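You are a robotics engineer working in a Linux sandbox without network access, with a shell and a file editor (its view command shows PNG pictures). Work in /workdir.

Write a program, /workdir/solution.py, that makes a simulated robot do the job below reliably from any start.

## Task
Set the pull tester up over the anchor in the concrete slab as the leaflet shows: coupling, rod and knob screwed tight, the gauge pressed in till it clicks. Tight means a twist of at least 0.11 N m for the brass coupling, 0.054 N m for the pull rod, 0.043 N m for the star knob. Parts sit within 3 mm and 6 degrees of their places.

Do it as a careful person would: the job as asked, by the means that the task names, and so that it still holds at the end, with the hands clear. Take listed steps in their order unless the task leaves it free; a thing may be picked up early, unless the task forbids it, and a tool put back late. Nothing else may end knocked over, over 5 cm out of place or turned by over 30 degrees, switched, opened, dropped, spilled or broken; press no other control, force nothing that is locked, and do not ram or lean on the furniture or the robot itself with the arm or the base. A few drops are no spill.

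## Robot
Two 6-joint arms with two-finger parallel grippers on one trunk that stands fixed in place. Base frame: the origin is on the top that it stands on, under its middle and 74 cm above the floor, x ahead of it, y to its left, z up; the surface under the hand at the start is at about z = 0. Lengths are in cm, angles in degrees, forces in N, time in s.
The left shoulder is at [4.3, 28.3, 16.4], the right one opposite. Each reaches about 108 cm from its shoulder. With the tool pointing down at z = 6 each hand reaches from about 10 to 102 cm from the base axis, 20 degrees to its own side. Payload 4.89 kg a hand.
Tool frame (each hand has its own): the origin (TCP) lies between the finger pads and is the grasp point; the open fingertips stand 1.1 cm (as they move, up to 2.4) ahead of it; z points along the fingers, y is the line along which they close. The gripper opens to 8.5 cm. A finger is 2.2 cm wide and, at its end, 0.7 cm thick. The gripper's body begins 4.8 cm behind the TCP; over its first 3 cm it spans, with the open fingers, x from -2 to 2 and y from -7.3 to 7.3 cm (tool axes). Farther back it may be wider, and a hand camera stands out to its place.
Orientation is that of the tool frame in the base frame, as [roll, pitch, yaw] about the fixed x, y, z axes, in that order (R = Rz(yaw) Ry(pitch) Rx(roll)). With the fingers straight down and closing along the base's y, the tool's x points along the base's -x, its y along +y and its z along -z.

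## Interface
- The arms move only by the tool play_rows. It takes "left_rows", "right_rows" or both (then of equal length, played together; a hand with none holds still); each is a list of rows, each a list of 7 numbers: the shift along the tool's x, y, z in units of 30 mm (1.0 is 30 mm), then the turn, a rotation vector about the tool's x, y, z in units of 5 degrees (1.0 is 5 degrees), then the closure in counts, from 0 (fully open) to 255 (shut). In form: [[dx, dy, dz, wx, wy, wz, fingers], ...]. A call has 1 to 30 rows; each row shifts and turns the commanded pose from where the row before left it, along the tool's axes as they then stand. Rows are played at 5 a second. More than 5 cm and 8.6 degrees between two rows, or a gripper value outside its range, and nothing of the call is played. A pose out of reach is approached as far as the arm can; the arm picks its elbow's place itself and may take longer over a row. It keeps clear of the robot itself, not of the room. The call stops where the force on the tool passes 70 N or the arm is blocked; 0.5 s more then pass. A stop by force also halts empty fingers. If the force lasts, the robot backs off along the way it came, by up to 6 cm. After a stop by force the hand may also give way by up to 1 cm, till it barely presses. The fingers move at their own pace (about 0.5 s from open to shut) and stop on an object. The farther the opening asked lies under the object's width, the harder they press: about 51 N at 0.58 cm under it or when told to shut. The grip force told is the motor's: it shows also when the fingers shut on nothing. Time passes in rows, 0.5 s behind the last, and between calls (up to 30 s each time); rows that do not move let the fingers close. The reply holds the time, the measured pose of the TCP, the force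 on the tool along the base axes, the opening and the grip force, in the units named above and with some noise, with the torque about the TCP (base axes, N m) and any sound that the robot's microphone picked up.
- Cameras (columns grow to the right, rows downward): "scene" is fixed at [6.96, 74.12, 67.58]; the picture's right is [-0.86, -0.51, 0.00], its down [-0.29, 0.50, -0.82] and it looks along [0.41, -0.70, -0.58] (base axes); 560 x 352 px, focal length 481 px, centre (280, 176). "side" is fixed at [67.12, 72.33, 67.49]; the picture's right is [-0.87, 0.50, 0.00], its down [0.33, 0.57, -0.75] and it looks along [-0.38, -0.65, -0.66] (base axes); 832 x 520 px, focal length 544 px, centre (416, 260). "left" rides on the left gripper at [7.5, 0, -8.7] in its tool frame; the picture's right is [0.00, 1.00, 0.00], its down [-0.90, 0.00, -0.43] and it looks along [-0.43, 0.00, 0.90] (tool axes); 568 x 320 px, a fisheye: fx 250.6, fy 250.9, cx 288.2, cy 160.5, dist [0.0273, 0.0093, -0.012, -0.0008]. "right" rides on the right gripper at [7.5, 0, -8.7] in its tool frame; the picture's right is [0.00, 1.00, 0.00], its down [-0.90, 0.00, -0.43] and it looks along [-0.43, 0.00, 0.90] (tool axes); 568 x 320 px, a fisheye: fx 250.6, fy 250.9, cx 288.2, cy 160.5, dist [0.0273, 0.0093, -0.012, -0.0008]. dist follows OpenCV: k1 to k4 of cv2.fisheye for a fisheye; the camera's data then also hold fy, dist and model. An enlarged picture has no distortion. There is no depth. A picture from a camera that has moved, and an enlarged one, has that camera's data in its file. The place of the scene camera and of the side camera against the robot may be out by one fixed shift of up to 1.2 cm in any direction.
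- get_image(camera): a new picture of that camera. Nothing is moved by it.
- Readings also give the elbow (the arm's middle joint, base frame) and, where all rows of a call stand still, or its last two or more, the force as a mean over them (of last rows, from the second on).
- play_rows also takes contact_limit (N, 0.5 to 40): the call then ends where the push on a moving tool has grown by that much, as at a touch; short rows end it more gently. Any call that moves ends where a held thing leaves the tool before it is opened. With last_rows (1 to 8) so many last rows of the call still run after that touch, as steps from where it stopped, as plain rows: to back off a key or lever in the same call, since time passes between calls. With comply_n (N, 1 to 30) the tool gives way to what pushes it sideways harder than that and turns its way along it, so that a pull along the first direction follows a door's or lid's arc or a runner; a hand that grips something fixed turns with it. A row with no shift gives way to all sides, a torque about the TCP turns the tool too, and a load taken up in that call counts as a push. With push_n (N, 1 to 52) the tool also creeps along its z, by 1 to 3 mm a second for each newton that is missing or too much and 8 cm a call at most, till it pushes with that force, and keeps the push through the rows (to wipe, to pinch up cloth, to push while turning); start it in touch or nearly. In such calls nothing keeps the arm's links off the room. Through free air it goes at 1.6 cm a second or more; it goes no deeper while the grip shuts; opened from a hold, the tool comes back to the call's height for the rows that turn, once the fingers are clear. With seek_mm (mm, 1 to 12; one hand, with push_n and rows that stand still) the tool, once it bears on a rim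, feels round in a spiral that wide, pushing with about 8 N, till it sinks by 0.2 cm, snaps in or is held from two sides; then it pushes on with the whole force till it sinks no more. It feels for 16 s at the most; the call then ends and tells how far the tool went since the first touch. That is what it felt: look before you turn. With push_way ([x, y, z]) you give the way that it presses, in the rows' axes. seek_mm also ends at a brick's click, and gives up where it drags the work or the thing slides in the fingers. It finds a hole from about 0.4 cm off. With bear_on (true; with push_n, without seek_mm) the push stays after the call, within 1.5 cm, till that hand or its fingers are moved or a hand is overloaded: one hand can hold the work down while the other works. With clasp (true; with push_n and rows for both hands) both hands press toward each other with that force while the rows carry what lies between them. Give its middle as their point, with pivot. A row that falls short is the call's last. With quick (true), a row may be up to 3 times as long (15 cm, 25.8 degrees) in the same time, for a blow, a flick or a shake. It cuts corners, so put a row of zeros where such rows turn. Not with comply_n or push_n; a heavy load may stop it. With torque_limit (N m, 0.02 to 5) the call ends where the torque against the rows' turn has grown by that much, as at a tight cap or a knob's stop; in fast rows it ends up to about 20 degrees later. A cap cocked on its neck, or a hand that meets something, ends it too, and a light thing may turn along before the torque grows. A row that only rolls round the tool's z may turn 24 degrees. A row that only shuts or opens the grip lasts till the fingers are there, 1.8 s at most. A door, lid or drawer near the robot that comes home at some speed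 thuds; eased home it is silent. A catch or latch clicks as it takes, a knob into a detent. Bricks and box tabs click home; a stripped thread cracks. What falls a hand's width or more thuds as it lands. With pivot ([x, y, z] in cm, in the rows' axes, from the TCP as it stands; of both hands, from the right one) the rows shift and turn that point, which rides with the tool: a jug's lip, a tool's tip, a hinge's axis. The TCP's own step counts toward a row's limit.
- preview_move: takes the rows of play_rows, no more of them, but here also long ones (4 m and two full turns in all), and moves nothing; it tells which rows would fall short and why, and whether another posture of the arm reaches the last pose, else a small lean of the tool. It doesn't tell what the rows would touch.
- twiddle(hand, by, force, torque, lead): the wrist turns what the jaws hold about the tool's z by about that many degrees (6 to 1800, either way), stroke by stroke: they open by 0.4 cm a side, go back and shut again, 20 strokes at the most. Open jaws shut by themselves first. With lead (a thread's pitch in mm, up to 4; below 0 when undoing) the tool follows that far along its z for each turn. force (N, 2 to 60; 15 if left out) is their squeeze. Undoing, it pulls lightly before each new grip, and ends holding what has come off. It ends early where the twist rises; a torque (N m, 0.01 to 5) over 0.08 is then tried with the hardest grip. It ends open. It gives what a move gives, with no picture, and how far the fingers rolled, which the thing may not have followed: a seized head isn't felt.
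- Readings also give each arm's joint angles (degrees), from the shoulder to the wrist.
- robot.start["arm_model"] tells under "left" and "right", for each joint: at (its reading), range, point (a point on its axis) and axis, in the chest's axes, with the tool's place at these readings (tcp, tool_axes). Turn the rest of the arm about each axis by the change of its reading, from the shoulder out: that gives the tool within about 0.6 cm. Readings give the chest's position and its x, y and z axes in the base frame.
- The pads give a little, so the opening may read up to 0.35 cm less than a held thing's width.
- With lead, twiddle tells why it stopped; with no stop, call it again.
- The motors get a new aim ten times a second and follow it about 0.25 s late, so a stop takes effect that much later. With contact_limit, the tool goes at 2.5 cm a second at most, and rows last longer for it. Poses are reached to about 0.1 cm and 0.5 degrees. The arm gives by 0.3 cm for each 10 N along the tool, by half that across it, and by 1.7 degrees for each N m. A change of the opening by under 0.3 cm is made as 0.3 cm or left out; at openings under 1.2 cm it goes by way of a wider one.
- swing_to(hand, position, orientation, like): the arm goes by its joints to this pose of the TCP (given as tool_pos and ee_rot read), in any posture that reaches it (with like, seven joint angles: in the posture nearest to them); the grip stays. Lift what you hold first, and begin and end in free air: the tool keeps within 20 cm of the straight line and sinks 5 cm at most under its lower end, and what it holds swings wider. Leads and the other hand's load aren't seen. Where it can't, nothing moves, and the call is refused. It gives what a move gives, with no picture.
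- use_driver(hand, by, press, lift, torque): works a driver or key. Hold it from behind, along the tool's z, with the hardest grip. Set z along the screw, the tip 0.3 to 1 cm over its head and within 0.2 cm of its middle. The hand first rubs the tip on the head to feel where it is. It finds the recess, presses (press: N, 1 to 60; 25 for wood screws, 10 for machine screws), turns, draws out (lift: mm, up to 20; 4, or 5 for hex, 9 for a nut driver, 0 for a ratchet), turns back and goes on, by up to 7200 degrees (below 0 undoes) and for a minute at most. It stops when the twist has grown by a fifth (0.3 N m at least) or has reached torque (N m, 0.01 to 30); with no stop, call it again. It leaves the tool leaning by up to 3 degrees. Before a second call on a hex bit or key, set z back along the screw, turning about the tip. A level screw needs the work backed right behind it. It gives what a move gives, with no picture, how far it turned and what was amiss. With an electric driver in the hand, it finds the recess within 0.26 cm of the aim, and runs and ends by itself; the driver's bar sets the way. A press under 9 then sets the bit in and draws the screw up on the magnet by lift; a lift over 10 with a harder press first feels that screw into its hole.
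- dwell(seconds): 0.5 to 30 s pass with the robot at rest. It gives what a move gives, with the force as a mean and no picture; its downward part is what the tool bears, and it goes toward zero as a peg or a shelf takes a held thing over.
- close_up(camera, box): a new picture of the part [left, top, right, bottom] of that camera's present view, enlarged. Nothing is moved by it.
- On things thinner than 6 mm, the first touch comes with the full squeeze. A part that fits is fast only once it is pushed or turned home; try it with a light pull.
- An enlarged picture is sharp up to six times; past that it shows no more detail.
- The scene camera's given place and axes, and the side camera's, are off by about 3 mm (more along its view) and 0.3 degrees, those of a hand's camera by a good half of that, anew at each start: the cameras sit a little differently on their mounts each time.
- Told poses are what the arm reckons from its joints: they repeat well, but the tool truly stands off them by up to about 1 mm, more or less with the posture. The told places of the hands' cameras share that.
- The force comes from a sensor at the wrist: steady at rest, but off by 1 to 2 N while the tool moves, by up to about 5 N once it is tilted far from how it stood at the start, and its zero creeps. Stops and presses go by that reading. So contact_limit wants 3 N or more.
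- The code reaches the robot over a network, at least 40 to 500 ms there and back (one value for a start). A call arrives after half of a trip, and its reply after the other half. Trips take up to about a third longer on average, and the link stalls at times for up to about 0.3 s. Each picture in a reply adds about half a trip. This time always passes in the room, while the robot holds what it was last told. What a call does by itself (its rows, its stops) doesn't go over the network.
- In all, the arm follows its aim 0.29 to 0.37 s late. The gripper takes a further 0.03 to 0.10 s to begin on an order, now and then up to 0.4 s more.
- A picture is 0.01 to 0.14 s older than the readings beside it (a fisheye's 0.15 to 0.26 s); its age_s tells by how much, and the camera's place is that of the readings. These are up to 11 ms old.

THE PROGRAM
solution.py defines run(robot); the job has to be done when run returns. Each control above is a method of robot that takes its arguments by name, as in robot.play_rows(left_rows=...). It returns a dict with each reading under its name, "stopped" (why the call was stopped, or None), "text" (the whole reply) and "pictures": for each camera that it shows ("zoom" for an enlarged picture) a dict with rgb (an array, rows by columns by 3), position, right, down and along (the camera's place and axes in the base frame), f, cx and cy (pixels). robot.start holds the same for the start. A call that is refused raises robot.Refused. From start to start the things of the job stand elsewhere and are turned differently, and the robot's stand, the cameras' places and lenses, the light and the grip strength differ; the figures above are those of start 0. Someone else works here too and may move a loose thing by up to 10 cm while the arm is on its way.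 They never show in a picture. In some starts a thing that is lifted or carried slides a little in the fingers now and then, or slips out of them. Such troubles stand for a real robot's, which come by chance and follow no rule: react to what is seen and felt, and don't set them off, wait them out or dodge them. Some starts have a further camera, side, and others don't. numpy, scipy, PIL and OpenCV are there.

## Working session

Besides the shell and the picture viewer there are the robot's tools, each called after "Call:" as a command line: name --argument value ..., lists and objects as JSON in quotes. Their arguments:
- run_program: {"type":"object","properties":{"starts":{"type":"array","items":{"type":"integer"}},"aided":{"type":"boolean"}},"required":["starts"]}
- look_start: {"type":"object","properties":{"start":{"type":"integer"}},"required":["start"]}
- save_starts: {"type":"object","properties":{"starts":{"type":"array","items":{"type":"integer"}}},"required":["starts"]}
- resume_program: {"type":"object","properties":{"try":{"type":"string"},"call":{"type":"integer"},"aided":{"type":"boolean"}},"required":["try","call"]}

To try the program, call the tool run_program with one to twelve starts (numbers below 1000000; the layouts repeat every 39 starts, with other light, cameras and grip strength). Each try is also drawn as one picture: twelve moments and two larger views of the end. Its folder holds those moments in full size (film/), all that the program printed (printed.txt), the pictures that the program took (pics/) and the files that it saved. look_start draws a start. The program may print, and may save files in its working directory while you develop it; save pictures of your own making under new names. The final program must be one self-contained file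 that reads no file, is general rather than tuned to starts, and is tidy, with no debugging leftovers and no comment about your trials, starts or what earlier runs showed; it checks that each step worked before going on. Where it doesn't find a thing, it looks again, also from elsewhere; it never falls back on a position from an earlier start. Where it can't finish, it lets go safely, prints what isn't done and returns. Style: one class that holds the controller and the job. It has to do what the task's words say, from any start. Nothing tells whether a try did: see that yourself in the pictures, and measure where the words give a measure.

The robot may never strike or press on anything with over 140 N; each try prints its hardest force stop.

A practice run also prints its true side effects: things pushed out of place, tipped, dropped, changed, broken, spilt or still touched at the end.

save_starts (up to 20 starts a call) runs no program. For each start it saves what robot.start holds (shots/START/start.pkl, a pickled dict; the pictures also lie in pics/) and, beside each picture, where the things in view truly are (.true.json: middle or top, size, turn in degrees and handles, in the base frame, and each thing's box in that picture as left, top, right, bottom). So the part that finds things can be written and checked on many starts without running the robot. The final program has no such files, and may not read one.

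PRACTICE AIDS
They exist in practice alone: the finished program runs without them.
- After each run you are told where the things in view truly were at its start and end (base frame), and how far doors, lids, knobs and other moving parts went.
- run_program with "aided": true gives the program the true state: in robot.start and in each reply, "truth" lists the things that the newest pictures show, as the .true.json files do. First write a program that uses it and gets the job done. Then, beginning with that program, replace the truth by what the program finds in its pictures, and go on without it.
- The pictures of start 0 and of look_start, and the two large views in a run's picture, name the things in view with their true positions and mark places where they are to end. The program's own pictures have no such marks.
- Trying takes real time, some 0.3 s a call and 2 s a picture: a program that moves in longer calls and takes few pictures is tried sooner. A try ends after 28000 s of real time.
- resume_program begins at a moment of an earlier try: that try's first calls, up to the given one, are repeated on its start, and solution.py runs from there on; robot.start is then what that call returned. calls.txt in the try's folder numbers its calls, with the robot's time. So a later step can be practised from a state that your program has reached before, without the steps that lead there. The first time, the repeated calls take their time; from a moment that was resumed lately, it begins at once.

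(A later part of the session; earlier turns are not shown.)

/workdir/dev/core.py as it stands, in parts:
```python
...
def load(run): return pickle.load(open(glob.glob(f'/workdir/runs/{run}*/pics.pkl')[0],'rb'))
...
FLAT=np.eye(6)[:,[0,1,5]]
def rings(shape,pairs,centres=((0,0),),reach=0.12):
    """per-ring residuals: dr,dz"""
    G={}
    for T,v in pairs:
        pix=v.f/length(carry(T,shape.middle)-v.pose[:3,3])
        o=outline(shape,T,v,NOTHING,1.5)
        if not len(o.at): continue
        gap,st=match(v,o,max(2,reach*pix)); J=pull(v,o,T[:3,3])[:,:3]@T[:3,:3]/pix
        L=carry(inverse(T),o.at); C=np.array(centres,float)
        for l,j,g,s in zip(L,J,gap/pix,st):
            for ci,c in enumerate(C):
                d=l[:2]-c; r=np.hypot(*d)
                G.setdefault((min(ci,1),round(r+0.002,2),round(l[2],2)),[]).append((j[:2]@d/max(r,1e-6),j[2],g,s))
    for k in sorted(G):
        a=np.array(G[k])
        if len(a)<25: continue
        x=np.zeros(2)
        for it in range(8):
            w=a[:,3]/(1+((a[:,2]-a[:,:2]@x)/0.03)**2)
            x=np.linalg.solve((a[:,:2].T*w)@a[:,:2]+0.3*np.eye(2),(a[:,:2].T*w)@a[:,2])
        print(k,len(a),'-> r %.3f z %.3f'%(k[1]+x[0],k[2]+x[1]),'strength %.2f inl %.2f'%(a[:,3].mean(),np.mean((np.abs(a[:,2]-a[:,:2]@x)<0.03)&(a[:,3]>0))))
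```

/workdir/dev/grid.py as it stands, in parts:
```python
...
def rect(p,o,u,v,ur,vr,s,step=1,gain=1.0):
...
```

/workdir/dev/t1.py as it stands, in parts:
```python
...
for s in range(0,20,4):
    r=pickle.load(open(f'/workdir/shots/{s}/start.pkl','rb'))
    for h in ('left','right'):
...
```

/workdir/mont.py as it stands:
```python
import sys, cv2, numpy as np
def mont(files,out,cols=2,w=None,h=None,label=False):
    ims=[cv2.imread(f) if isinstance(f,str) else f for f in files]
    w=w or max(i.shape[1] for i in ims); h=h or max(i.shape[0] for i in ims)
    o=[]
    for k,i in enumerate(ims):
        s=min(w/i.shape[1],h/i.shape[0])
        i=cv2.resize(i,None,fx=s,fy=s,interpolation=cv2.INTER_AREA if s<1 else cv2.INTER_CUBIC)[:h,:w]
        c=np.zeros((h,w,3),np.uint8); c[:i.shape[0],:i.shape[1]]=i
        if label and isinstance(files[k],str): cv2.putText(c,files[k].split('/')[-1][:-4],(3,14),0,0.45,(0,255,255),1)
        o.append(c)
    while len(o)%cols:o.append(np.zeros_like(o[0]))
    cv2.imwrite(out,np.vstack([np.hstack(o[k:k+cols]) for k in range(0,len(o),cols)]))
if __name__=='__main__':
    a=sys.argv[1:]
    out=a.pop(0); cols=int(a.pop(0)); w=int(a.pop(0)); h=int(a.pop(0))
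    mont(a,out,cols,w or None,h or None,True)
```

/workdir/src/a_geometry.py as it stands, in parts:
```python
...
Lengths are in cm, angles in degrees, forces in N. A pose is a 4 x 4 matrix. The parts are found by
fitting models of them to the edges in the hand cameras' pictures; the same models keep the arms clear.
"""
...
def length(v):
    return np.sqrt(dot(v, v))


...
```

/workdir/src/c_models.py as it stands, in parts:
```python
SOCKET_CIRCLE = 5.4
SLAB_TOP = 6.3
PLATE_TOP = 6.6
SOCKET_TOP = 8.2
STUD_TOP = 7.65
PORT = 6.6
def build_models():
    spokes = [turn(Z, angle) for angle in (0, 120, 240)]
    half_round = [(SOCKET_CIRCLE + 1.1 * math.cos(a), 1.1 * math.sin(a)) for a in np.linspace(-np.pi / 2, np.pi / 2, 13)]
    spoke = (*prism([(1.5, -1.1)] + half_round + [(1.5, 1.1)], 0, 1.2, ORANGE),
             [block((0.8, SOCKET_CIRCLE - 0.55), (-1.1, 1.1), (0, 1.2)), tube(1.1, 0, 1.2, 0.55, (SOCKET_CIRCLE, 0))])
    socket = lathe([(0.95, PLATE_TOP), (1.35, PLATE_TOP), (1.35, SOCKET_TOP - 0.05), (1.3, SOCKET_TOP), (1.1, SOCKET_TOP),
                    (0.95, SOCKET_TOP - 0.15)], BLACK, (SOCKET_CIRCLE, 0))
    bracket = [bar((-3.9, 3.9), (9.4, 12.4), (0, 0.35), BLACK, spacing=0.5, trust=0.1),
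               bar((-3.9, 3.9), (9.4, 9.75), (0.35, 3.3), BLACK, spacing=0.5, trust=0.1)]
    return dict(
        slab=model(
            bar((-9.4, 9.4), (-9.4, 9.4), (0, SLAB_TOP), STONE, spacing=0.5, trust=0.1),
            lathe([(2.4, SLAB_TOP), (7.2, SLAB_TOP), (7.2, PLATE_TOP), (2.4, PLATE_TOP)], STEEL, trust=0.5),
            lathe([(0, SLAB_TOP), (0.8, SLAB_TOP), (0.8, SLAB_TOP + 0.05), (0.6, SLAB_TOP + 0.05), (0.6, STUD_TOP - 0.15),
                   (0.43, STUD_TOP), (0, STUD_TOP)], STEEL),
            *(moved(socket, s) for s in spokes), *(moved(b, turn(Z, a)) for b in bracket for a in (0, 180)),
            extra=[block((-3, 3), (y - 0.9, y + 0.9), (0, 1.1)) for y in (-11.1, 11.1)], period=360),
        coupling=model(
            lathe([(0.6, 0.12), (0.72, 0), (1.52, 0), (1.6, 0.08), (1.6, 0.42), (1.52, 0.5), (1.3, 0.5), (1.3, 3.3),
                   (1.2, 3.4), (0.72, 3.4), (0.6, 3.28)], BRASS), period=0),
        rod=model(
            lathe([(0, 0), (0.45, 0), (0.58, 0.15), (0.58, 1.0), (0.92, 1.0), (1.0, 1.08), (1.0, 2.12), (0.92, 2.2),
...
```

View /workdir/v/a.png

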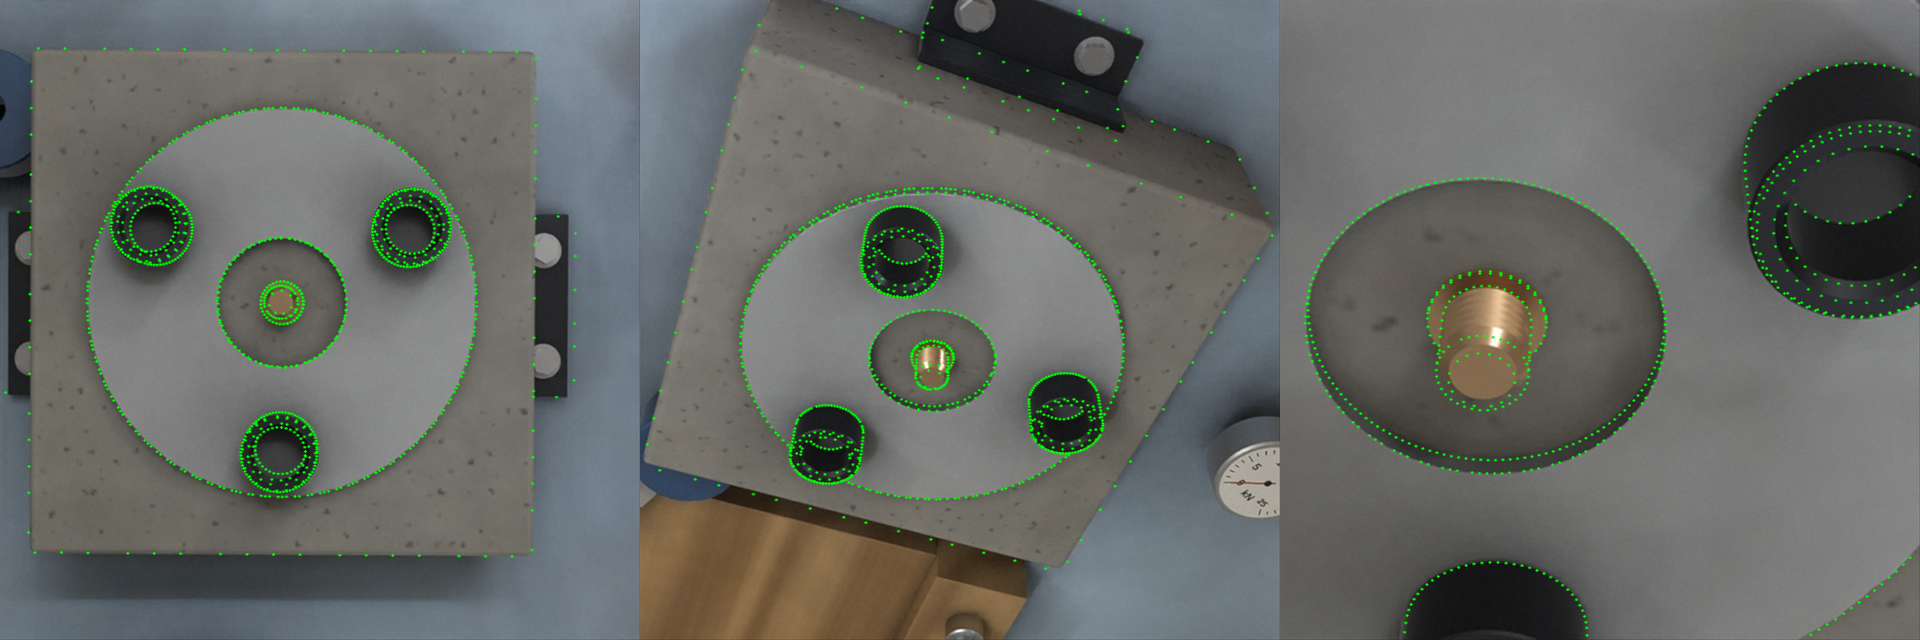

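```bash
cd /workdir/src; python3 - <<'EOF'
import re
s=open('c_models.py').read()
s=s.replace("SLAB_TOP = 6.3","SLAB_TOP = 6.5").replace("PLATE_TOP = 6.6","PLATE_TOP = 6.9").replace("SOCKET_TOP = 8.2","SOCKET_TOP = 8.45").replace("STUD_TOP = 7.65","STUD_TOP = 7.8")
s=s.replace("""[(0.95, PLATE_TOP), (1.35, PLATE_TOP), (1.35, SOCKET_TOP - 0.05), (1.3, SOCKET_TOP), (1.1, SOCKET_TOP),
                    (0.95, SOCKET_TOP - 0.15)]""","""[(0.92, PLATE_TOP), (1.38, PLATE_TOP), (1.38, SOCKET_TOP), (1.08, SOCKET_TOP), (0.92, SOCKET_TOP - 0.18)]""")
s=s.replace("(9.4, 12.4), (0, 0.35)","(9.4, 12.2), (0, 0.35)").replace("(2.4, SLAB_TOP), (7.2, SLAB_TOP), (7.2, PLATE_TOP), (2.4, PLATE_TOP)","(2.4, SLAB_TOP), (7.18, SLAB_TOP), (7.18, PLATE_TOP), (2.4, PLATE_TOP)").replace("SLAB_TOP + 0.05","SLAB_TOP + 0.08")
open('c_models.py','w').write(s)
s=open('../dev/core.py').read()
s=s.replace("""            for ci,c in enumerate(C):
                d=l[:2]-c; r=np.hypot(*d)
                G.setdefault((min(ci,1),round(r+0.002,2),round(l[2],2)),[]).append((j[:2]@d/max(r,1e-6),j[2],g,s))""","""            ci=int(np.argmin(length(C-l[:2])-np.where(np.arange(len(C))==0,first,0)))
            d=l[:2]-C[ci]; r=np.hypot(*d)
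            G.setdefault((min(ci,1),round(float(r)+0.002,2),round(float(l[2]),2)),[]).append((j[:2]@d/max(r,1e-6),j[2],g,s))""").replace("reach=0.12):","reach=0.12,first=1.0,top=16):").replace("for k in sorted(G):","for k in sorted(sorted(G,key=lambda k:-len(G[k]))[:top]):")
open('../dev/core.py','w').write(s)
EOF
cd ../dev; cat > t5.py <<'EOF'
from grid import *
ims=[]
for s in range(20):
    P=pickle.load(open(f'/workdir/shots/{s}/start.pkl','rb'))['pictures']
    a=[rect(P[c],np.zeros(3),np.array([0,-1.,0]),np.array([-1.,0,0]),(-80,100),(-100,30),2.1,20,0.8) for c in ('side','scene')]
    blue=lambda x:(x[...,0].astype(int)-x[...,2]>8)
    m=(a[0].max(-1)<25)|(blue(a[1])&~blue(a[0]))|((a[0][...,[0,2]].max(-1)<10))
    im=np.where(m[...,None],a[1],a[0]); cv2.putText(im,str(s),(5,265),0,0.7,(0,0,255),2); ims.append(im)
mont(ims,'/workdir/v/a.png',5)
EOF
python3 t5.py
```

```text
(no output)
```

View /workdir/v/a.png

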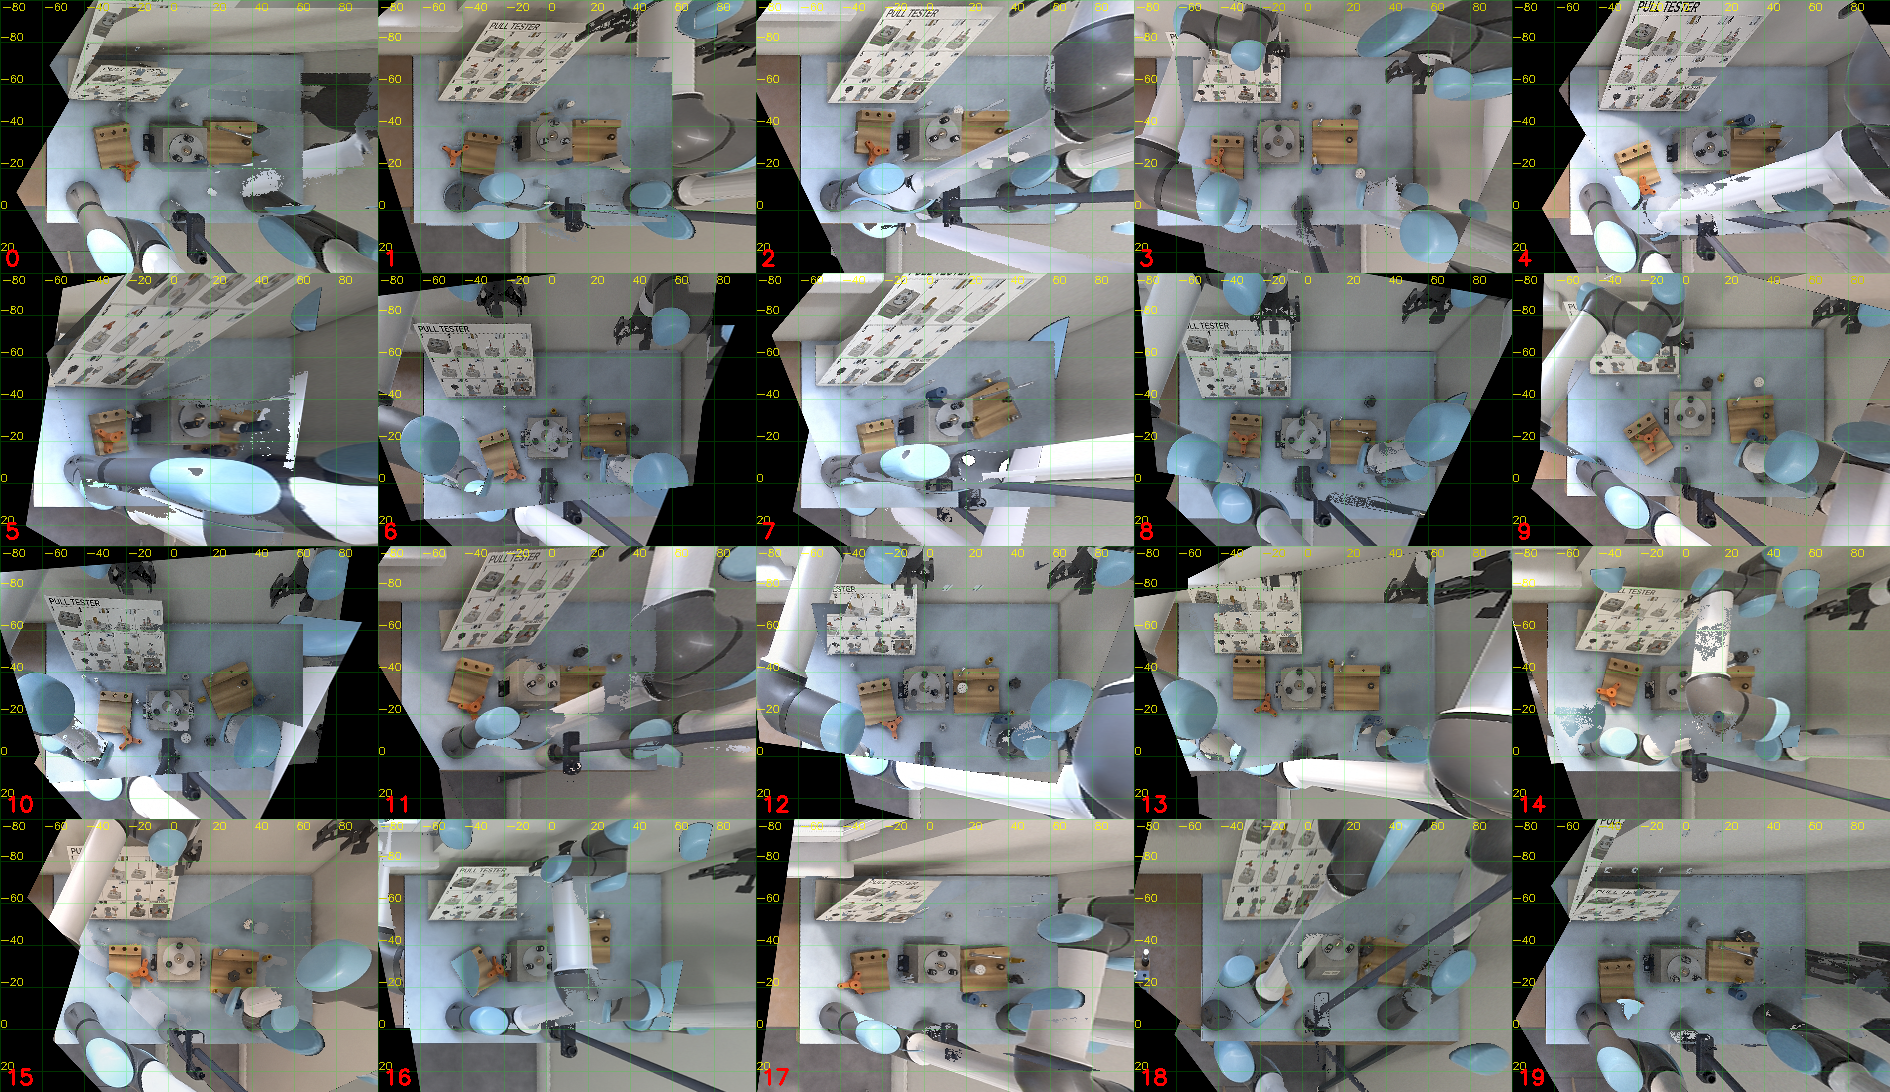

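```bash
cd /workdir; ls; wc -l src/* dev/*; cat src/a_geometry.py src/b_shapes.py
```

```text
dev
mont.py
pics
runs
sheet.py
shots
solution.py
src
start0
v
   96 src/a_geometry.py
  161 src/b_shapes.py
   54 src/c_models.py
  169 src/d_vision.py
  110 dev/base.py
   44 dev/core.py
   26 dev/grid.py
    9 dev/show.py
    9 dev/t1.py
   10 dev/t2.py
   15 dev/t3.py
   10 dev/t4.py
    9 dev/t5.py
  722 total
"""Sets the pull tester up over the anchor, in the leaflet's order.

Lengths are in cm, angles in degrees, forces in N. A pose is a 4 x 4 matrix. The parts are found by
fitting models of them to the edges in the hand cameras' pictures; the same models keep the arms clear.
"""
import math
from types import SimpleNamespace as Record

import cv2
import numpy as np
from scipy.spatial.transform import Rotation

# ---------------------------------------------------------------------------------------- geometry

X, Y, Z = np.eye(3)


def dot(a, b):
    return np.sum(a * b, -1)


def length(v):
    return np.sqrt(dot(v, v))


def unit(v):
    v = np.asarray(v, float)
    return v / np.maximum(length(v), 1e-12)[..., None]


def heading(degrees):
    return np.array([math.cos(math.radians(degrees)), math.sin(math.radians(degrees)), 0.0])


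def bearing_of(v):
    return math.degrees(math.atan2(v[1], v[0]))


def between(a, b):
    return math.degrees(math.acos(np.clip(unit(a) @ unit(b), -1, 1)))


def wrapped(degrees, period=360):
    return (degrees + period / 2) % period - period / 2


def frame(axes, origin=(0, 0, 0)):
    pose = np.eye(4)
    pose[:3, :3], pose[:3, 3] = axes, origin
    return pose


def shift(*by):
    return frame(np.eye(3), np.hstack(by))


def turn(axis, degrees):
    return frame(cv2.Rodrigues(unit(axis) * math.radians(degrees))[0])


def nudge(step):
    """The pose of a small step: a shift, then a rotation vector in radians."""
    return frame(cv2.Rodrigues(np.array(step[3:6], float))[0], step[:3])


def step_of(pose):
    return np.hstack([pose[:3, 3], Rotation.from_matrix(pose[:3, :3]).as_rotvec()])


def inverse(pose):
    return frame(pose[:3, :3].T, -pose[:3, :3].T @ pose[:3, 3])


def carry(pose, points):
    return np.asarray(points, float) @ pose[:3, :3].T + pose[:3, 3]


def aligned(a, b):
    """The least rotation that takes direction a to direction b."""
    axis = np.cross(a, b)
    if length(axis) < 1e-6:
        axis = np.cross(a, X if abs(a[0]) < 0.9 else Y)
    return turn(axis, between(a, b))


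def about(point, rotation):
    return shift(point) @ rotation @ shift(-np.asarray(point))


def tilt_of(pose):
    return between(pose[:3, 2], Z)


def upright(origin, yaw=0.0):
    return shift(origin) @ turn(Z, yaw)


# ------------------------------------------------------------------------------------------ shapes

STEEL, BRASS, ORANGE, BLUE, BLACK, WHITE, WOOD, STONE = range(8)


def tube(radius, low, high, hole=0.0, at=(0, 0)):
    """A solid as (pose, half sizes, hole); a tube has a y size of 0."""
    return shift(at, (low + high) / 2), (radius, 0.0, (high - low) / 2), hole


def block(xs, ys, zs, pose=np.eye(4)):
    spans = np.array([xs, ys, zs], float)
    return pose @ shift(spans.mean(1)), np.abs(spans[:, 1] - spans[:, 0]) / 2, 0.0


def pack(solids):
    poses, halves, holes = zip(*solids)
    return Record(pose=np.array(poses), half=np.array(halves, float), hole=np.array(holes, float))


def placed(solids, pose):
    return Record(pose=pose @ solids.pose, half=solids.half, hole=solids.hole)


def chosen(record, keep):
    return Record(**{key: value[keep] for key, value in vars(record).items()})


def joined(records):
    return Record(**{key: np.concatenate([vars(r)[key] for r in records]) for key in vars(records[0])})


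def into(solids, points):
    """Points in the frame of each solid, as (solid, point, xyz)."""
    return (points[None] - solids.pose[:, None, :3, 3]) @ solids.pose[:, :3, :3]


def distance(solids, points):
    """Signed distance of each point from the nearest solid."""
    if not len(solids.hole) or not len(points):
        return np.full(len(points), 99.0)
    local = into(solids, points)
    over = np.abs(local) - solids.half[:, None]
    ring = solids.half[:, 1] == 0
    radius = np.hypot(local[ring, :, 0], local[ring, :, 1])
    hole = np.where(solids.hole[ring] > 0, solids.hole[ring], -99)
    over[ring, :, 0] = np.maximum(radius - solids.half[ring, :1], hole[:, None] - radius)
    over[ring, :, 1] = -99
    return (length(np.maximum(over, 0)) + np.minimum(over.max(-1), 0)).min(0)


def hidden(solids, points, eye, skin=0.03):
    """Which points have a solid between them and the eye."""
    if not len(solids.hole) or not len(points):
        return np.zeros(len(points), bool)
    start = into(solids, points)
    ray = into(solids, eye[None]) - start
    ray[np.abs(ray) < 1e-9] = 1e-9
    half = np.maximum(solids.half - skin, 0.01)[:, None]
    ring = solids.half[:, 1] == 0
    half[ring, :, 1] = half[ring, :, 0]
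    a, b = (-half - start) / ray, (half - start) / ray
    enter, leave = np.minimum(a, b).max(-1).clip(0), np.maximum(a, b).min(-1).clip(None, 1)
    flat, way = start[ring, :, :2], ray[ring, :, :2]
    rate = dot(way, way)
    nearest = -dot(flat, way) / rate
    miss = dot(flat, flat) - nearest ** 2 * rate
    outer = np.sqrt(np.maximum(half[ring, :, 0] ** 2 - miss, 0) / rate)
    hole = np.where(solids.hole[ring] > 0, solids.hole[ring] + skin, 0)[:, None]
    inner = np.sqrt(np.maximum(hole ** 2 - miss, 0) / rate)
    enter[ring], leave[ring] = np.maximum(enter[ring], nearest - outer), np.minimum(leave[ring], nearest + outer)
    blocked = leave > enter
    blocked[ring] &= (enter[ring] < nearest - inner) | (leave[ring] > nearest + inner)
    return blocked.any(0)


def loft(outlines, colours, closed=False, spacing=0.2, trust=1.0):
    """Edge and face samples of the surface that runs through a row of counterclockwise outlines."""
    here = np.array(outlines, float)
    there = np.roll(here, -1, 0)
    ahead, beyond = np.roll(here, -1, 1), np.roll(there, -1, 1)
    twice = np.cross(beyond - here, there - ahead)
    normal, area = unit(twice), length(twice) / 2
    level = np.broadcast_to(np.arange(len(here))[:, None], area.shape)
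    real = (level < len(here) - 1) | closed
    edges = []
    for start, end, other, keep in ((here, ahead, np.roll(normal, 1, 0), real & np.roll(real, 1, 0)),
                                    (here, there, np.roll(normal, 1, 1), real)):
        start, way, first, second = start[keep], (end - start)[keep], normal[keep], other[keep]
        count = np.ceil(length(way) / spacing).astype(int).clip(1)
        owner = np.repeat(np.arange(len(count)), count)
        along = (np.arange(len(owner)) - (np.cumsum(count) - count)[owner] + 0.5) / count[owner]
        bend = dot(np.cross(second, first), unit(way)) * (-1 if end is ahead else 1)
        edges.append(chosen(Record(at=start[owner] + along[:, None] * way[owner], way=unit(way)[owner],
                                   first=first[owner], second=second[owner], bend=bend[owner],
                                   size=(length(way) / count)[owner] * trust), np.abs(bend[owner]) > 1e-3))
    random = np.random.default_rng(0)
    odds = (area * real).ravel()
    pick = random.choice(area.size, min(400, int(odds.sum() / spacing ** 2 / 3) + 8), p=odds / odds.sum())
    u, v = random.uniform(0.1, 0.9, (2, len(pick), 1))
    a, b, c, d = (corner.reshape(-1, 3)[pick] for corner in (here, ahead, there, beyond))
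    faces = Record(at=(a + u * (b - a)) * (1 - v) + (c + u * (d - c)) * v, normal=normal.reshape(-1, 3)[pick],
                   colour=np.resize(colours, len(here))[level.ravel()[pick]])
    return joined(edges), faces


def lathe(profile, colours, at=(0, 0), lobes=(), **options):
    """A turned piece. The profile (radius, height) runs from the bottom's middle round to the top's."""
    steps = 72 if lobes or max(r for r, _ in profile) > 1.4 else 36
    angle = np.arange(steps) * 2 * np.pi / steps
    outlines, solids = [], []
    for index, (radius, height) in enumerate(profile):
        radius = max(radius, 1e-3) + (lobes[index] * np.cos(6 * angle) if lobes else 0)
        outlines.append(np.stack([at[0] + radius * np.cos(angle), at[1] + radius * np.sin(angle),
                                  np.full(steps, height)], 1))
    hole = min(r for r, _ in profile)
    least = [(r - (lobes[i] if lobes else 0), z) for i, (r, z) in enumerate(profile)]
    for (r0, z0), (r1, z1) in zip(least, least[1:]):
        if z1 > z0 and min(r0, r1) > hole + 0.05:
            low = solids[-1][0][2, 3] - 0.06 + solids[-1][1][2] if solids and min(r0, r1) < solids[-1][1][0] else z0
            solids.append(tube(min(r0, r1), low, z1, hole, at))
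    return *loft(outlines, colours, hole > 0, **options), solids


def prism(outline, low, high, colour, **options):
    outline = np.array(outline, float)
    middle = outline * 1e-3 + outline.mean(0) * (1 - 1e-3)
    levels = ((middle, low), (outline, low), (outline, high), (middle, high))
    return loft([np.column_stack([ring, np.full(len(ring), z)]) for ring, z in levels], colour, **options)


def bar(xs, ys, zs, colour, **options):
    corners = [(xs[0], ys[0]), (xs[1], ys[0]), (xs[1], ys[1]), (xs[0], ys[1])]
    return *prism(corners, *zs, colour, **options), [block(xs, ys, zs)]


def bore(radius, low, high, at, colour):
    """The rims of a hole."""
    profile = [(radius + 0.1, high), (radius, high), (radius, low), (radius + 0.1, low)]
    return *lathe(profile, colour, at)[:2], []


def moved(piece, pose):
    edges, faces, solids = piece
    edges, faces, axes = Record(**vars(edges)), Record(**vars(faces)), pose[:3, :3].T
    edges.at, faces.at, faces.normal = carry(pose, edges.at), carry(pose, faces.at), faces.normal @ axes
    edges.way, edges.first, edges.second = edges.way @ axes, edges.first @ axes, edges.second @ axes
    return edges, faces, [(pose @ where, half, hole) for where, half, hole in solids]


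def model(*pieces, extra=(), **facts):
    edges, faces = joined([p[0] for p in pieces]), joined([p[1] for p in pieces])
    solids = pack([solid for p in pieces for solid in p[2]] + list(extra))
    edges, faces = (chosen(samples, distance(solids, samples.at) > -0.05) for samples in (edges, faces))
    low, high = edges.at.min(0), edges.at.max(0)
    middle = np.array([facts.pop('middle_x', 0.0), 0.0, (low[2] + high[2]) / 2])
    cells = np.unique(np.round(edges.at / 0.45), axis=0, return_index=True)[1]
    return Record(edges=edges, faces=faces, solids=solids, middle=middle, height=high[2], hull=edges.at[cells],
                  radius=length(edges.at - middle).max(), **facts)
```

```bash
cd /workdir; cat src/c_models.py src/d_vision.py
```

```text
SOCKET_CIRCLE = 5.4
SLAB_TOP = 6.5
PLATE_TOP = 6.9
SOCKET_TOP = 8.45
STUD_TOP = 7.8
PORT = 6.6


def build_models():
    spokes = [turn(Z, angle) for angle in (0, 120, 240)]
    half_round = [(SOCKET_CIRCLE + 1.1 * math.cos(a), 1.1 * math.sin(a)) for a in np.linspace(-np.pi / 2, np.pi / 2, 13)]
    spoke = (*prism([(1.5, -1.1)] + half_round + [(1.5, 1.1)], 0, 1.2, ORANGE),
             [block((0.8, SOCKET_CIRCLE - 0.55), (-1.1, 1.1), (0, 1.2)), tube(1.1, 0, 1.2, 0.55, (SOCKET_CIRCLE, 0))])
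    socket = lathe([(0.92, PLATE_TOP), (1.38, PLATE_TOP), (1.38, SOCKET_TOP), (1.08, SOCKET_TOP), (0.92, SOCKET_TOP - 0.18)], BLACK, (SOCKET_CIRCLE, 0))
    bracket = [bar((-3.9, 3.9), (9.4, 12.2), (0, 0.35), BLACK, spacing=0.5, trust=0.1),
               bar((-3.9, 3.9), (9.4, 9.75), (0.35, 3.3), BLACK, spacing=0.5, trust=0.1)]
    return dict(
        slab=model(
            bar((-9.4, 9.4), (-9.4, 9.4), (0, SLAB_TOP), STONE, spacing=0.5, trust=0.1),
            lathe([(2.4, SLAB_TOP), (7.18, SLAB_TOP), (7.18, PLATE_TOP), (2.4, PLATE_TOP)], STEEL, trust=0.5),
            lathe([(0, SLAB_TOP), (0.8, SLAB_TOP), (0.8, SLAB_TOP + 0.08), (0.6, SLAB_TOP + 0.08), (0.6, STUD_TOP - 0.15),
                   (0.43, STUD_TOP), (0, STUD_TOP)], STEEL),
            *(moved(socket, s) for s in spokes), *(moved(b, turn(Z, a)) for b in bracket for a in (0, 180)),
            extra=[block((-3, 3), (y - 0.9, y + 0.9), (0, 1.1)) for y in (-11.1, 11.1)], period=360),
        coupling=model(
            lathe([(0.6, 0.12), (0.72, 0), (1.52, 0), (1.6, 0.08), (1.6, 0.42), (1.52, 0.5), (1.3, 0.5), (1.3, 3.3),
                   (1.2, 3.4), (0.72, 3.4), (0.6, 3.28)], BRASS), period=0),
        rod=model(
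            lathe([(0, 0), (0.45, 0), (0.58, 0.15), (0.58, 1.0), (0.92, 1.0), (1.0, 1.08), (1.0, 2.12), (0.92, 2.2),
                   (0.58, 2.2), (0.51, 6.85), (0.58, 6.9), (0.58, 10.45), (0.42, 10.65), (0, 10.65)], STEEL), period=0),
        leg=model(
            lathe([(0, 0), (0.75, 0), (0.9, 0.15), (0.9, 5.45), (0.5, 5.45), (0.5, 6.1), (0.3, 6.35), (0, 6.35)], STEEL),
            period=0),
        bridge=model(
            lathe([(0.66, 0), (2.3, 0), (2.3, 1.2), (2.0, 1.2), (2.0, 2.2), (0.66, 2.2)], ORANGE),
            *(moved(spoke, s) for s in spokes),
            *(moved(bore(0.55, 0, 1.2, (SOCKET_CIRCLE, 0), ORANGE), s) for s in spokes), period=120),
        cell=model(
            lathe([(0.66, 0), (2.4, 0), (2.5, 0.1), (2.5, 2.7), (2.4, 2.8), (0.66, 2.8)], BLUE),
            bar((2.3, PORT - 0.8), (-0.6, 0.6), (0.9, 1.9), STEEL),
            lathe([(0.48, 0.4), (1.0, 0.4), (1.0, 2.4), (0.6, 2.4), (0.48, 2.28)], BRASS, (PORT, 0)), period=360, middle_x=2.55),
        bearing=model(
            lathe([(0.66, 0), (1.6, 0), (1.6, 0.35), (1.5, 0.35), (1.5, 0.75), (1.6, 0.75), (1.6, 1.1), (0.66, 1.1)],
                  [STEEL, STEEL, STEEL, BRASS, STEEL, STEEL, STEEL, STEEL]), period=0),
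        washer=model(lathe([(0.66, 0), (1.5, 0), (1.5, 0.3), (0.66, 0.3)], BLACK), period=0),
        knob=model(
            lathe([(0.6, 0), (1.3, 0), (1.3, 1.2), (2.35, 1.4), (2.55, 1.6), (2.55, 2.85), (2.3, 3.1), (0.6, 3.1)], BLACK,
                  lobes=(0, 0, 0, 0.23, 0.25, 0.25, 0.225, 0)),
            extra=[tube(0.55, 1.55, 2.9, 0, 2.22 * heading(a)[:2]) for a in range(0, 360, 60)], period=60),
        gauge=model(
            lathe([(0, 0), (0.32, 0), (0.45, 0.15), (0.45, 1.2), (0.75, 1.2), (0.75, 2.0), (2.3, 2.0), (2.47, 2.2),
                   (2.47, 3.85), (2.35, 4.0), (2.2, 4.0), (0, 4.0)], [BRASS] * 5 + [STEEL] * 5 + [WHITE]), period=0))


# ------------------------------------------------------------------------------------------ vision

NOTHING = chosen(pack([tube(1, 0, 1)]), slice(0))


def make_view(picture, pose, blockers):
    """A picture ready for fitting; blockers are the robot's own solids as they stood."""
    light = cv2.GaussianBlur(np.sqrt(picture['rgb'].astype(np.float32) + 12) * 16, (0, 0), 0.8)
    grain = np.median(np.abs(np.diff(light, 2, axis=1))) * 1.5
    return Record(rgb=picture['rgb'], light=light, floor=max(0.35, 1.3 * grain), pose=pose, blockers=blockers,
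                  f=picture['f'], centre=np.array([picture['cx'], picture['cy']]) - 0.5,
                  size=np.array(picture['rgb'].shape[1::-1]), channels=None)


def project(view, points):
    local = (points - view.pose[:3, 3]) @ view.pose[:3, :3]
    depth = np.maximum(local[..., 2:], 0.5)
    return view.f * local[..., :2] / depth + view.centre, depth[..., 0]


def inside(view, pixels, margin=3):
    return np.all((pixels > margin) & (pixels < view.size - 1 - margin), -1)


def sample(image, pixels):
    flat = pixels.reshape(len(pixels), -1, 2).astype(np.float32)
    values = cv2.remap(image, flat, None, cv2.INTER_LINEAR, borderMode=cv2.BORDER_REPLICATE)
    return values.reshape(pixels.shape[:-1] + image.shape[2:])


def in_the_way(solids, eye, point, radius):
    """The solids that may hide something within the radius of the point."""
    offset, way = solids.pose[:, :3, 3] - eye, point - eye
    nearest = np.clip(offset @ way / (way @ way), 0, 1)[:, None] * way
    return chosen(solids, length(offset - nearest) < radius + length(solids.half))


def outline(shape, pose, view, others=NOTHING, pitch=3.0):
    """The shape's edges as the view should show them, a sample for about every pitch pixels."""
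    edges, eye = shape.edges, carry(inverse(pose), view.pose[:3, 3])
    sight = eye - edges.at
    first, second = np.einsum('ij,ij->i', sight, edges.first) > 0, np.einsum('ij,ij->i', sight, edges.second) > 0
    rim, crease = (first != second) & (edges.bend > 0), first & second & (np.abs(edges.bend) > 0.45)
    index = np.nonzero(rim | crease)[0]
    at = carry(pose, edges.at[index])
    pixel, depth = project(view, at)
    way = (project(view, at + 0.01 * edges.way[index] @ pose[:3, :3].T)[0] - pixel) / 0.01
    span = length(way) * edges.size[index] * np.where(rim[index], 1.0, 0.6 * edges.bend[index] ** 2)
    keep = np.nonzero(np.diff(np.floor(np.cumsum(span) / pitch), prepend=0) > 0)[0]
    whole = np.maximum(span[keep], pitch)
    free = ~hidden(shape.solids, edges.at[index[keep]], eye)
    keep, whole = keep[free], whole[free]
    free = inside(view, pixel[keep]) & ~hidden(others, at[keep], view.pose[:3, 3], 0.08)
    keep = keep[free]
    return Record(at=at[keep], pixel=pixel[keep], depth=depth[keep], across=unit(way[keep])[:, ::-1] * (1, -1),
                  weight=whole[free], share=whole[free] / max(whole.sum(), 1e-9))


def find_edges(view, seen, reach):
    """For each sample, the offsets in pixels and the strengths of the picture's edges across it."""
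    stride = max(1.0, reach / 12)
    steps = np.arange(-int(reach / stride) - 3, int(reach / stride) + 4) * stride
    along = seen.across[:, ::-1] * (1, -1)
    strip = sample(view.light, seen.pixel[:, None, None] + steps[:, None, None] * seen.across[:, None, None]
                   + np.array([-2, -1, 0, 1, 2])[:, None] * stride * along[:, None, None])
    middle = strip.mean(2)
    slope = np.sqrt(np.mean((middle[:, 2:] - middle[:, :-2]) ** 2, -1)) / 2
    sideways = np.sqrt(np.mean((strip[:, 1:-1, 3:].mean(2) - strip[:, 1:-1, :2].mean(2)) ** 2, -1)) / 3
    before, peak, after = slope[:, 1:-3], slope[:, 2:-2], slope[:, 3:-1]
    sharp = peak - 0.8 * np.minimum(np.minimum(slope[:, :-4], slope[:, 4:]), np.minimum(before, after))
    found = (peak >= before) & (peak > after) & (peak > 1.5 * sideways[:, 2:-2]) & (sharp > view.floor)
    offset = steps[3:-3] + stride * (after - before) / (2 * np.maximum(2 * peak - before - after, 1e-6))
    return offset, np.where(found, sharp / (sharp + 2.5 * view.floor), 0)


def match(view, seen, reach):
    """Each sample's likeliest edge: its offset in pixels and its strength."""
    offset, strength = find_edges(view, seen, reach)
    best = np.argmax(strength / (1 + (2.5 * offset / reach) ** 2), 1)[:, None]
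    return np.take_along_axis(offset, best, 1)[:, 0], np.take_along_axis(strength, best, 1)[:, 0]


def pull(view, seen, centre):
    """How each sample moves across its edge, in pixels, with a shift and a turn about the centre."""
    flat = (seen.pixel - view.centre) / view.f
    local = np.column_stack([seen.across, -dot(seen.across, flat)]) * (view.f / seen.depth)[:, None]
    way = local @ view.pose[:3, :3].T
    return np.hstack([way, np.cross(seen.at - centre, way)])


def obstacles(view, world, point, radius):
    return in_the_way(joined([world, view.blockers]), view.pose[:3, 3], point, radius)


def fit(shape, pose, views, world=NOTHING, reaches=(0.4, 0.25, 0.15, 0.08, 0.05), freedom=np.eye(6), prior=None):
    """Moves the pose, along the columns of freedom, till the shape's edges lie on those in the views.

    prior, if given, maps a pose to the rows and wanted values of further equations on the step."""
    others = [obstacles(v, world, carry(pose, shape.middle), shape.radius + 1) for v in views]
    for reach in reaches:
        centre = carry(pose, shape.middle)
        rows, gaps, weights, scales = [], [], [], []
        for view, solids in zip(views, others):
            pixels = view.f / length(centre - view.pose[:3, 3])
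            seen = outline(shape, pose, view, solids, max(2.0, pixels * min(shape.radius, 5) / 22))
            if len(seen.at):
                gap, strength = match(view, seen, max(2.0, reach * pixels))
                rows.append(pull(view, seen, centre) / pixels)
                gaps.append(gap / pixels)
                weights.append(strength * seen.share * min(1.0, pixels / 30))
                scales.append(np.full(len(gap), max(0.7 / pixels, 0.35 * reach)))
        if not rows:
            break
        rows, gaps, weights, scales = np.vstack(rows), np.hstack(gaps), np.hstack(weights), np.hstack(scales)
        stiff = np.diag([1, 1, 1] + [shape.radius ** 2 / 2] * 3) * 2e-4
        bias = np.zeros(6)
        if prior:
            more, wanted = prior(pose, centre)
            stiff, bias = stiff + more.T @ more, more.T @ wanted
        step = np.zeros(6)
        for loose in (3, 1.5, 1, 1):
            weighted = rows.T * weights / (1 + ((gaps - rows @ step) / scales / loose) ** 2) ** 2
            step = freedom @ np.linalg.solve(freedom.T @ (weighted @ rows + stiff) @ freedom,
                                             freedom.T @ (weighted @ gaps + bias))
        pose = about(centre, nudge(step)) @ pose
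    return pose


def agreement(shape, pose, views, world=NOTHING):
    """The share of the shape's visible edges that the views show, and how many whole views' worth was visible."""
    centre, found, total = carry(pose, shape.middle), 0.0, 0.0
    for view in views:
        pixels = view.f / length(centre - view.pose[:3, 3])
        seen = outline(shape, pose, view, obstacles(view, world, centre, shape.radius),
                       max(2.0, pixels * min(shape.radius, 5) / 30))
        if len(seen.at):
            slack = max(0.9, 0.035 * pixels)
            offset, strength = find_edges(view, seen, 2.5 * slack)
            found += seen.share @ (np.minimum(1.6 * strength, 1) * np.exp(-0.5 * (offset / slack) ** 2)).max(1)
            total += seen.share.sum()
    return found / (total + 0.02), total


def calibrate(shape, pose, views, world, freedom):
    """The shape's pose and the one correction of the camera's mount that make all views agree."""
    told, mount = [view.pose for view in views], np.zeros(6)
    stiff = np.diag([0] * freedom.shape[1] + [1 / 0.2] * 3 + [1 / 0.0035] * 3) ** 2 * 0.02 ** 2
    for reach in (0.5, 0.4, 0.3, 0.2, 0.15, 0.1, 0.07, 0.05, 0.05):
        rows, gaps, weights = [], [], []
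        for view in views:
            pixels = view.f / length(pose[:3, 3] - view.pose[:3, 3])
            seen = outline(shape, pose, view, obstacles(view, world, pose[:3, 3], shape.radius))
            if len(seen.at):
                gap, strength = match(view, seen, max(2.0, reach * pixels))
                own = (pull(view, seen, view.pose[:3, 3]).reshape(-1, 2, 3) @ view.pose[:3, :3]).reshape(-1, 6)
                rows.append(np.hstack([pull(view, seen, pose[:3, 3]) @ freedom, -own]) / pixels)
                gaps.append(gap / pixels)
                weights.append(3 * strength * seen.share)
        rows, gaps, weights = np.vstack(rows), np.hstack(gaps), np.hstack(weights)
        step, so_far = np.zeros(len(stiff)), np.hstack([np.zeros(freedom.shape[1]), mount])
        for loose in (3, 1.5, 1, 1):
            weighted = rows.T * weights / (1 + ((gaps - rows @ step) / (0.35 * reach + 0.01) / loose) ** 2) ** 2
            step = np.linalg.solve(weighted @ rows + stiff, weighted @ gaps - stiff @ so_far)
        pose, mount = about(pose[:3, 3], nudge(freedom @ step[:-6])) @ pose, mount + step[-6:]
        for view, base in zip(views, told):
            view.pose = base @ nudge(mount)
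    return pose, nudge(mount)
```

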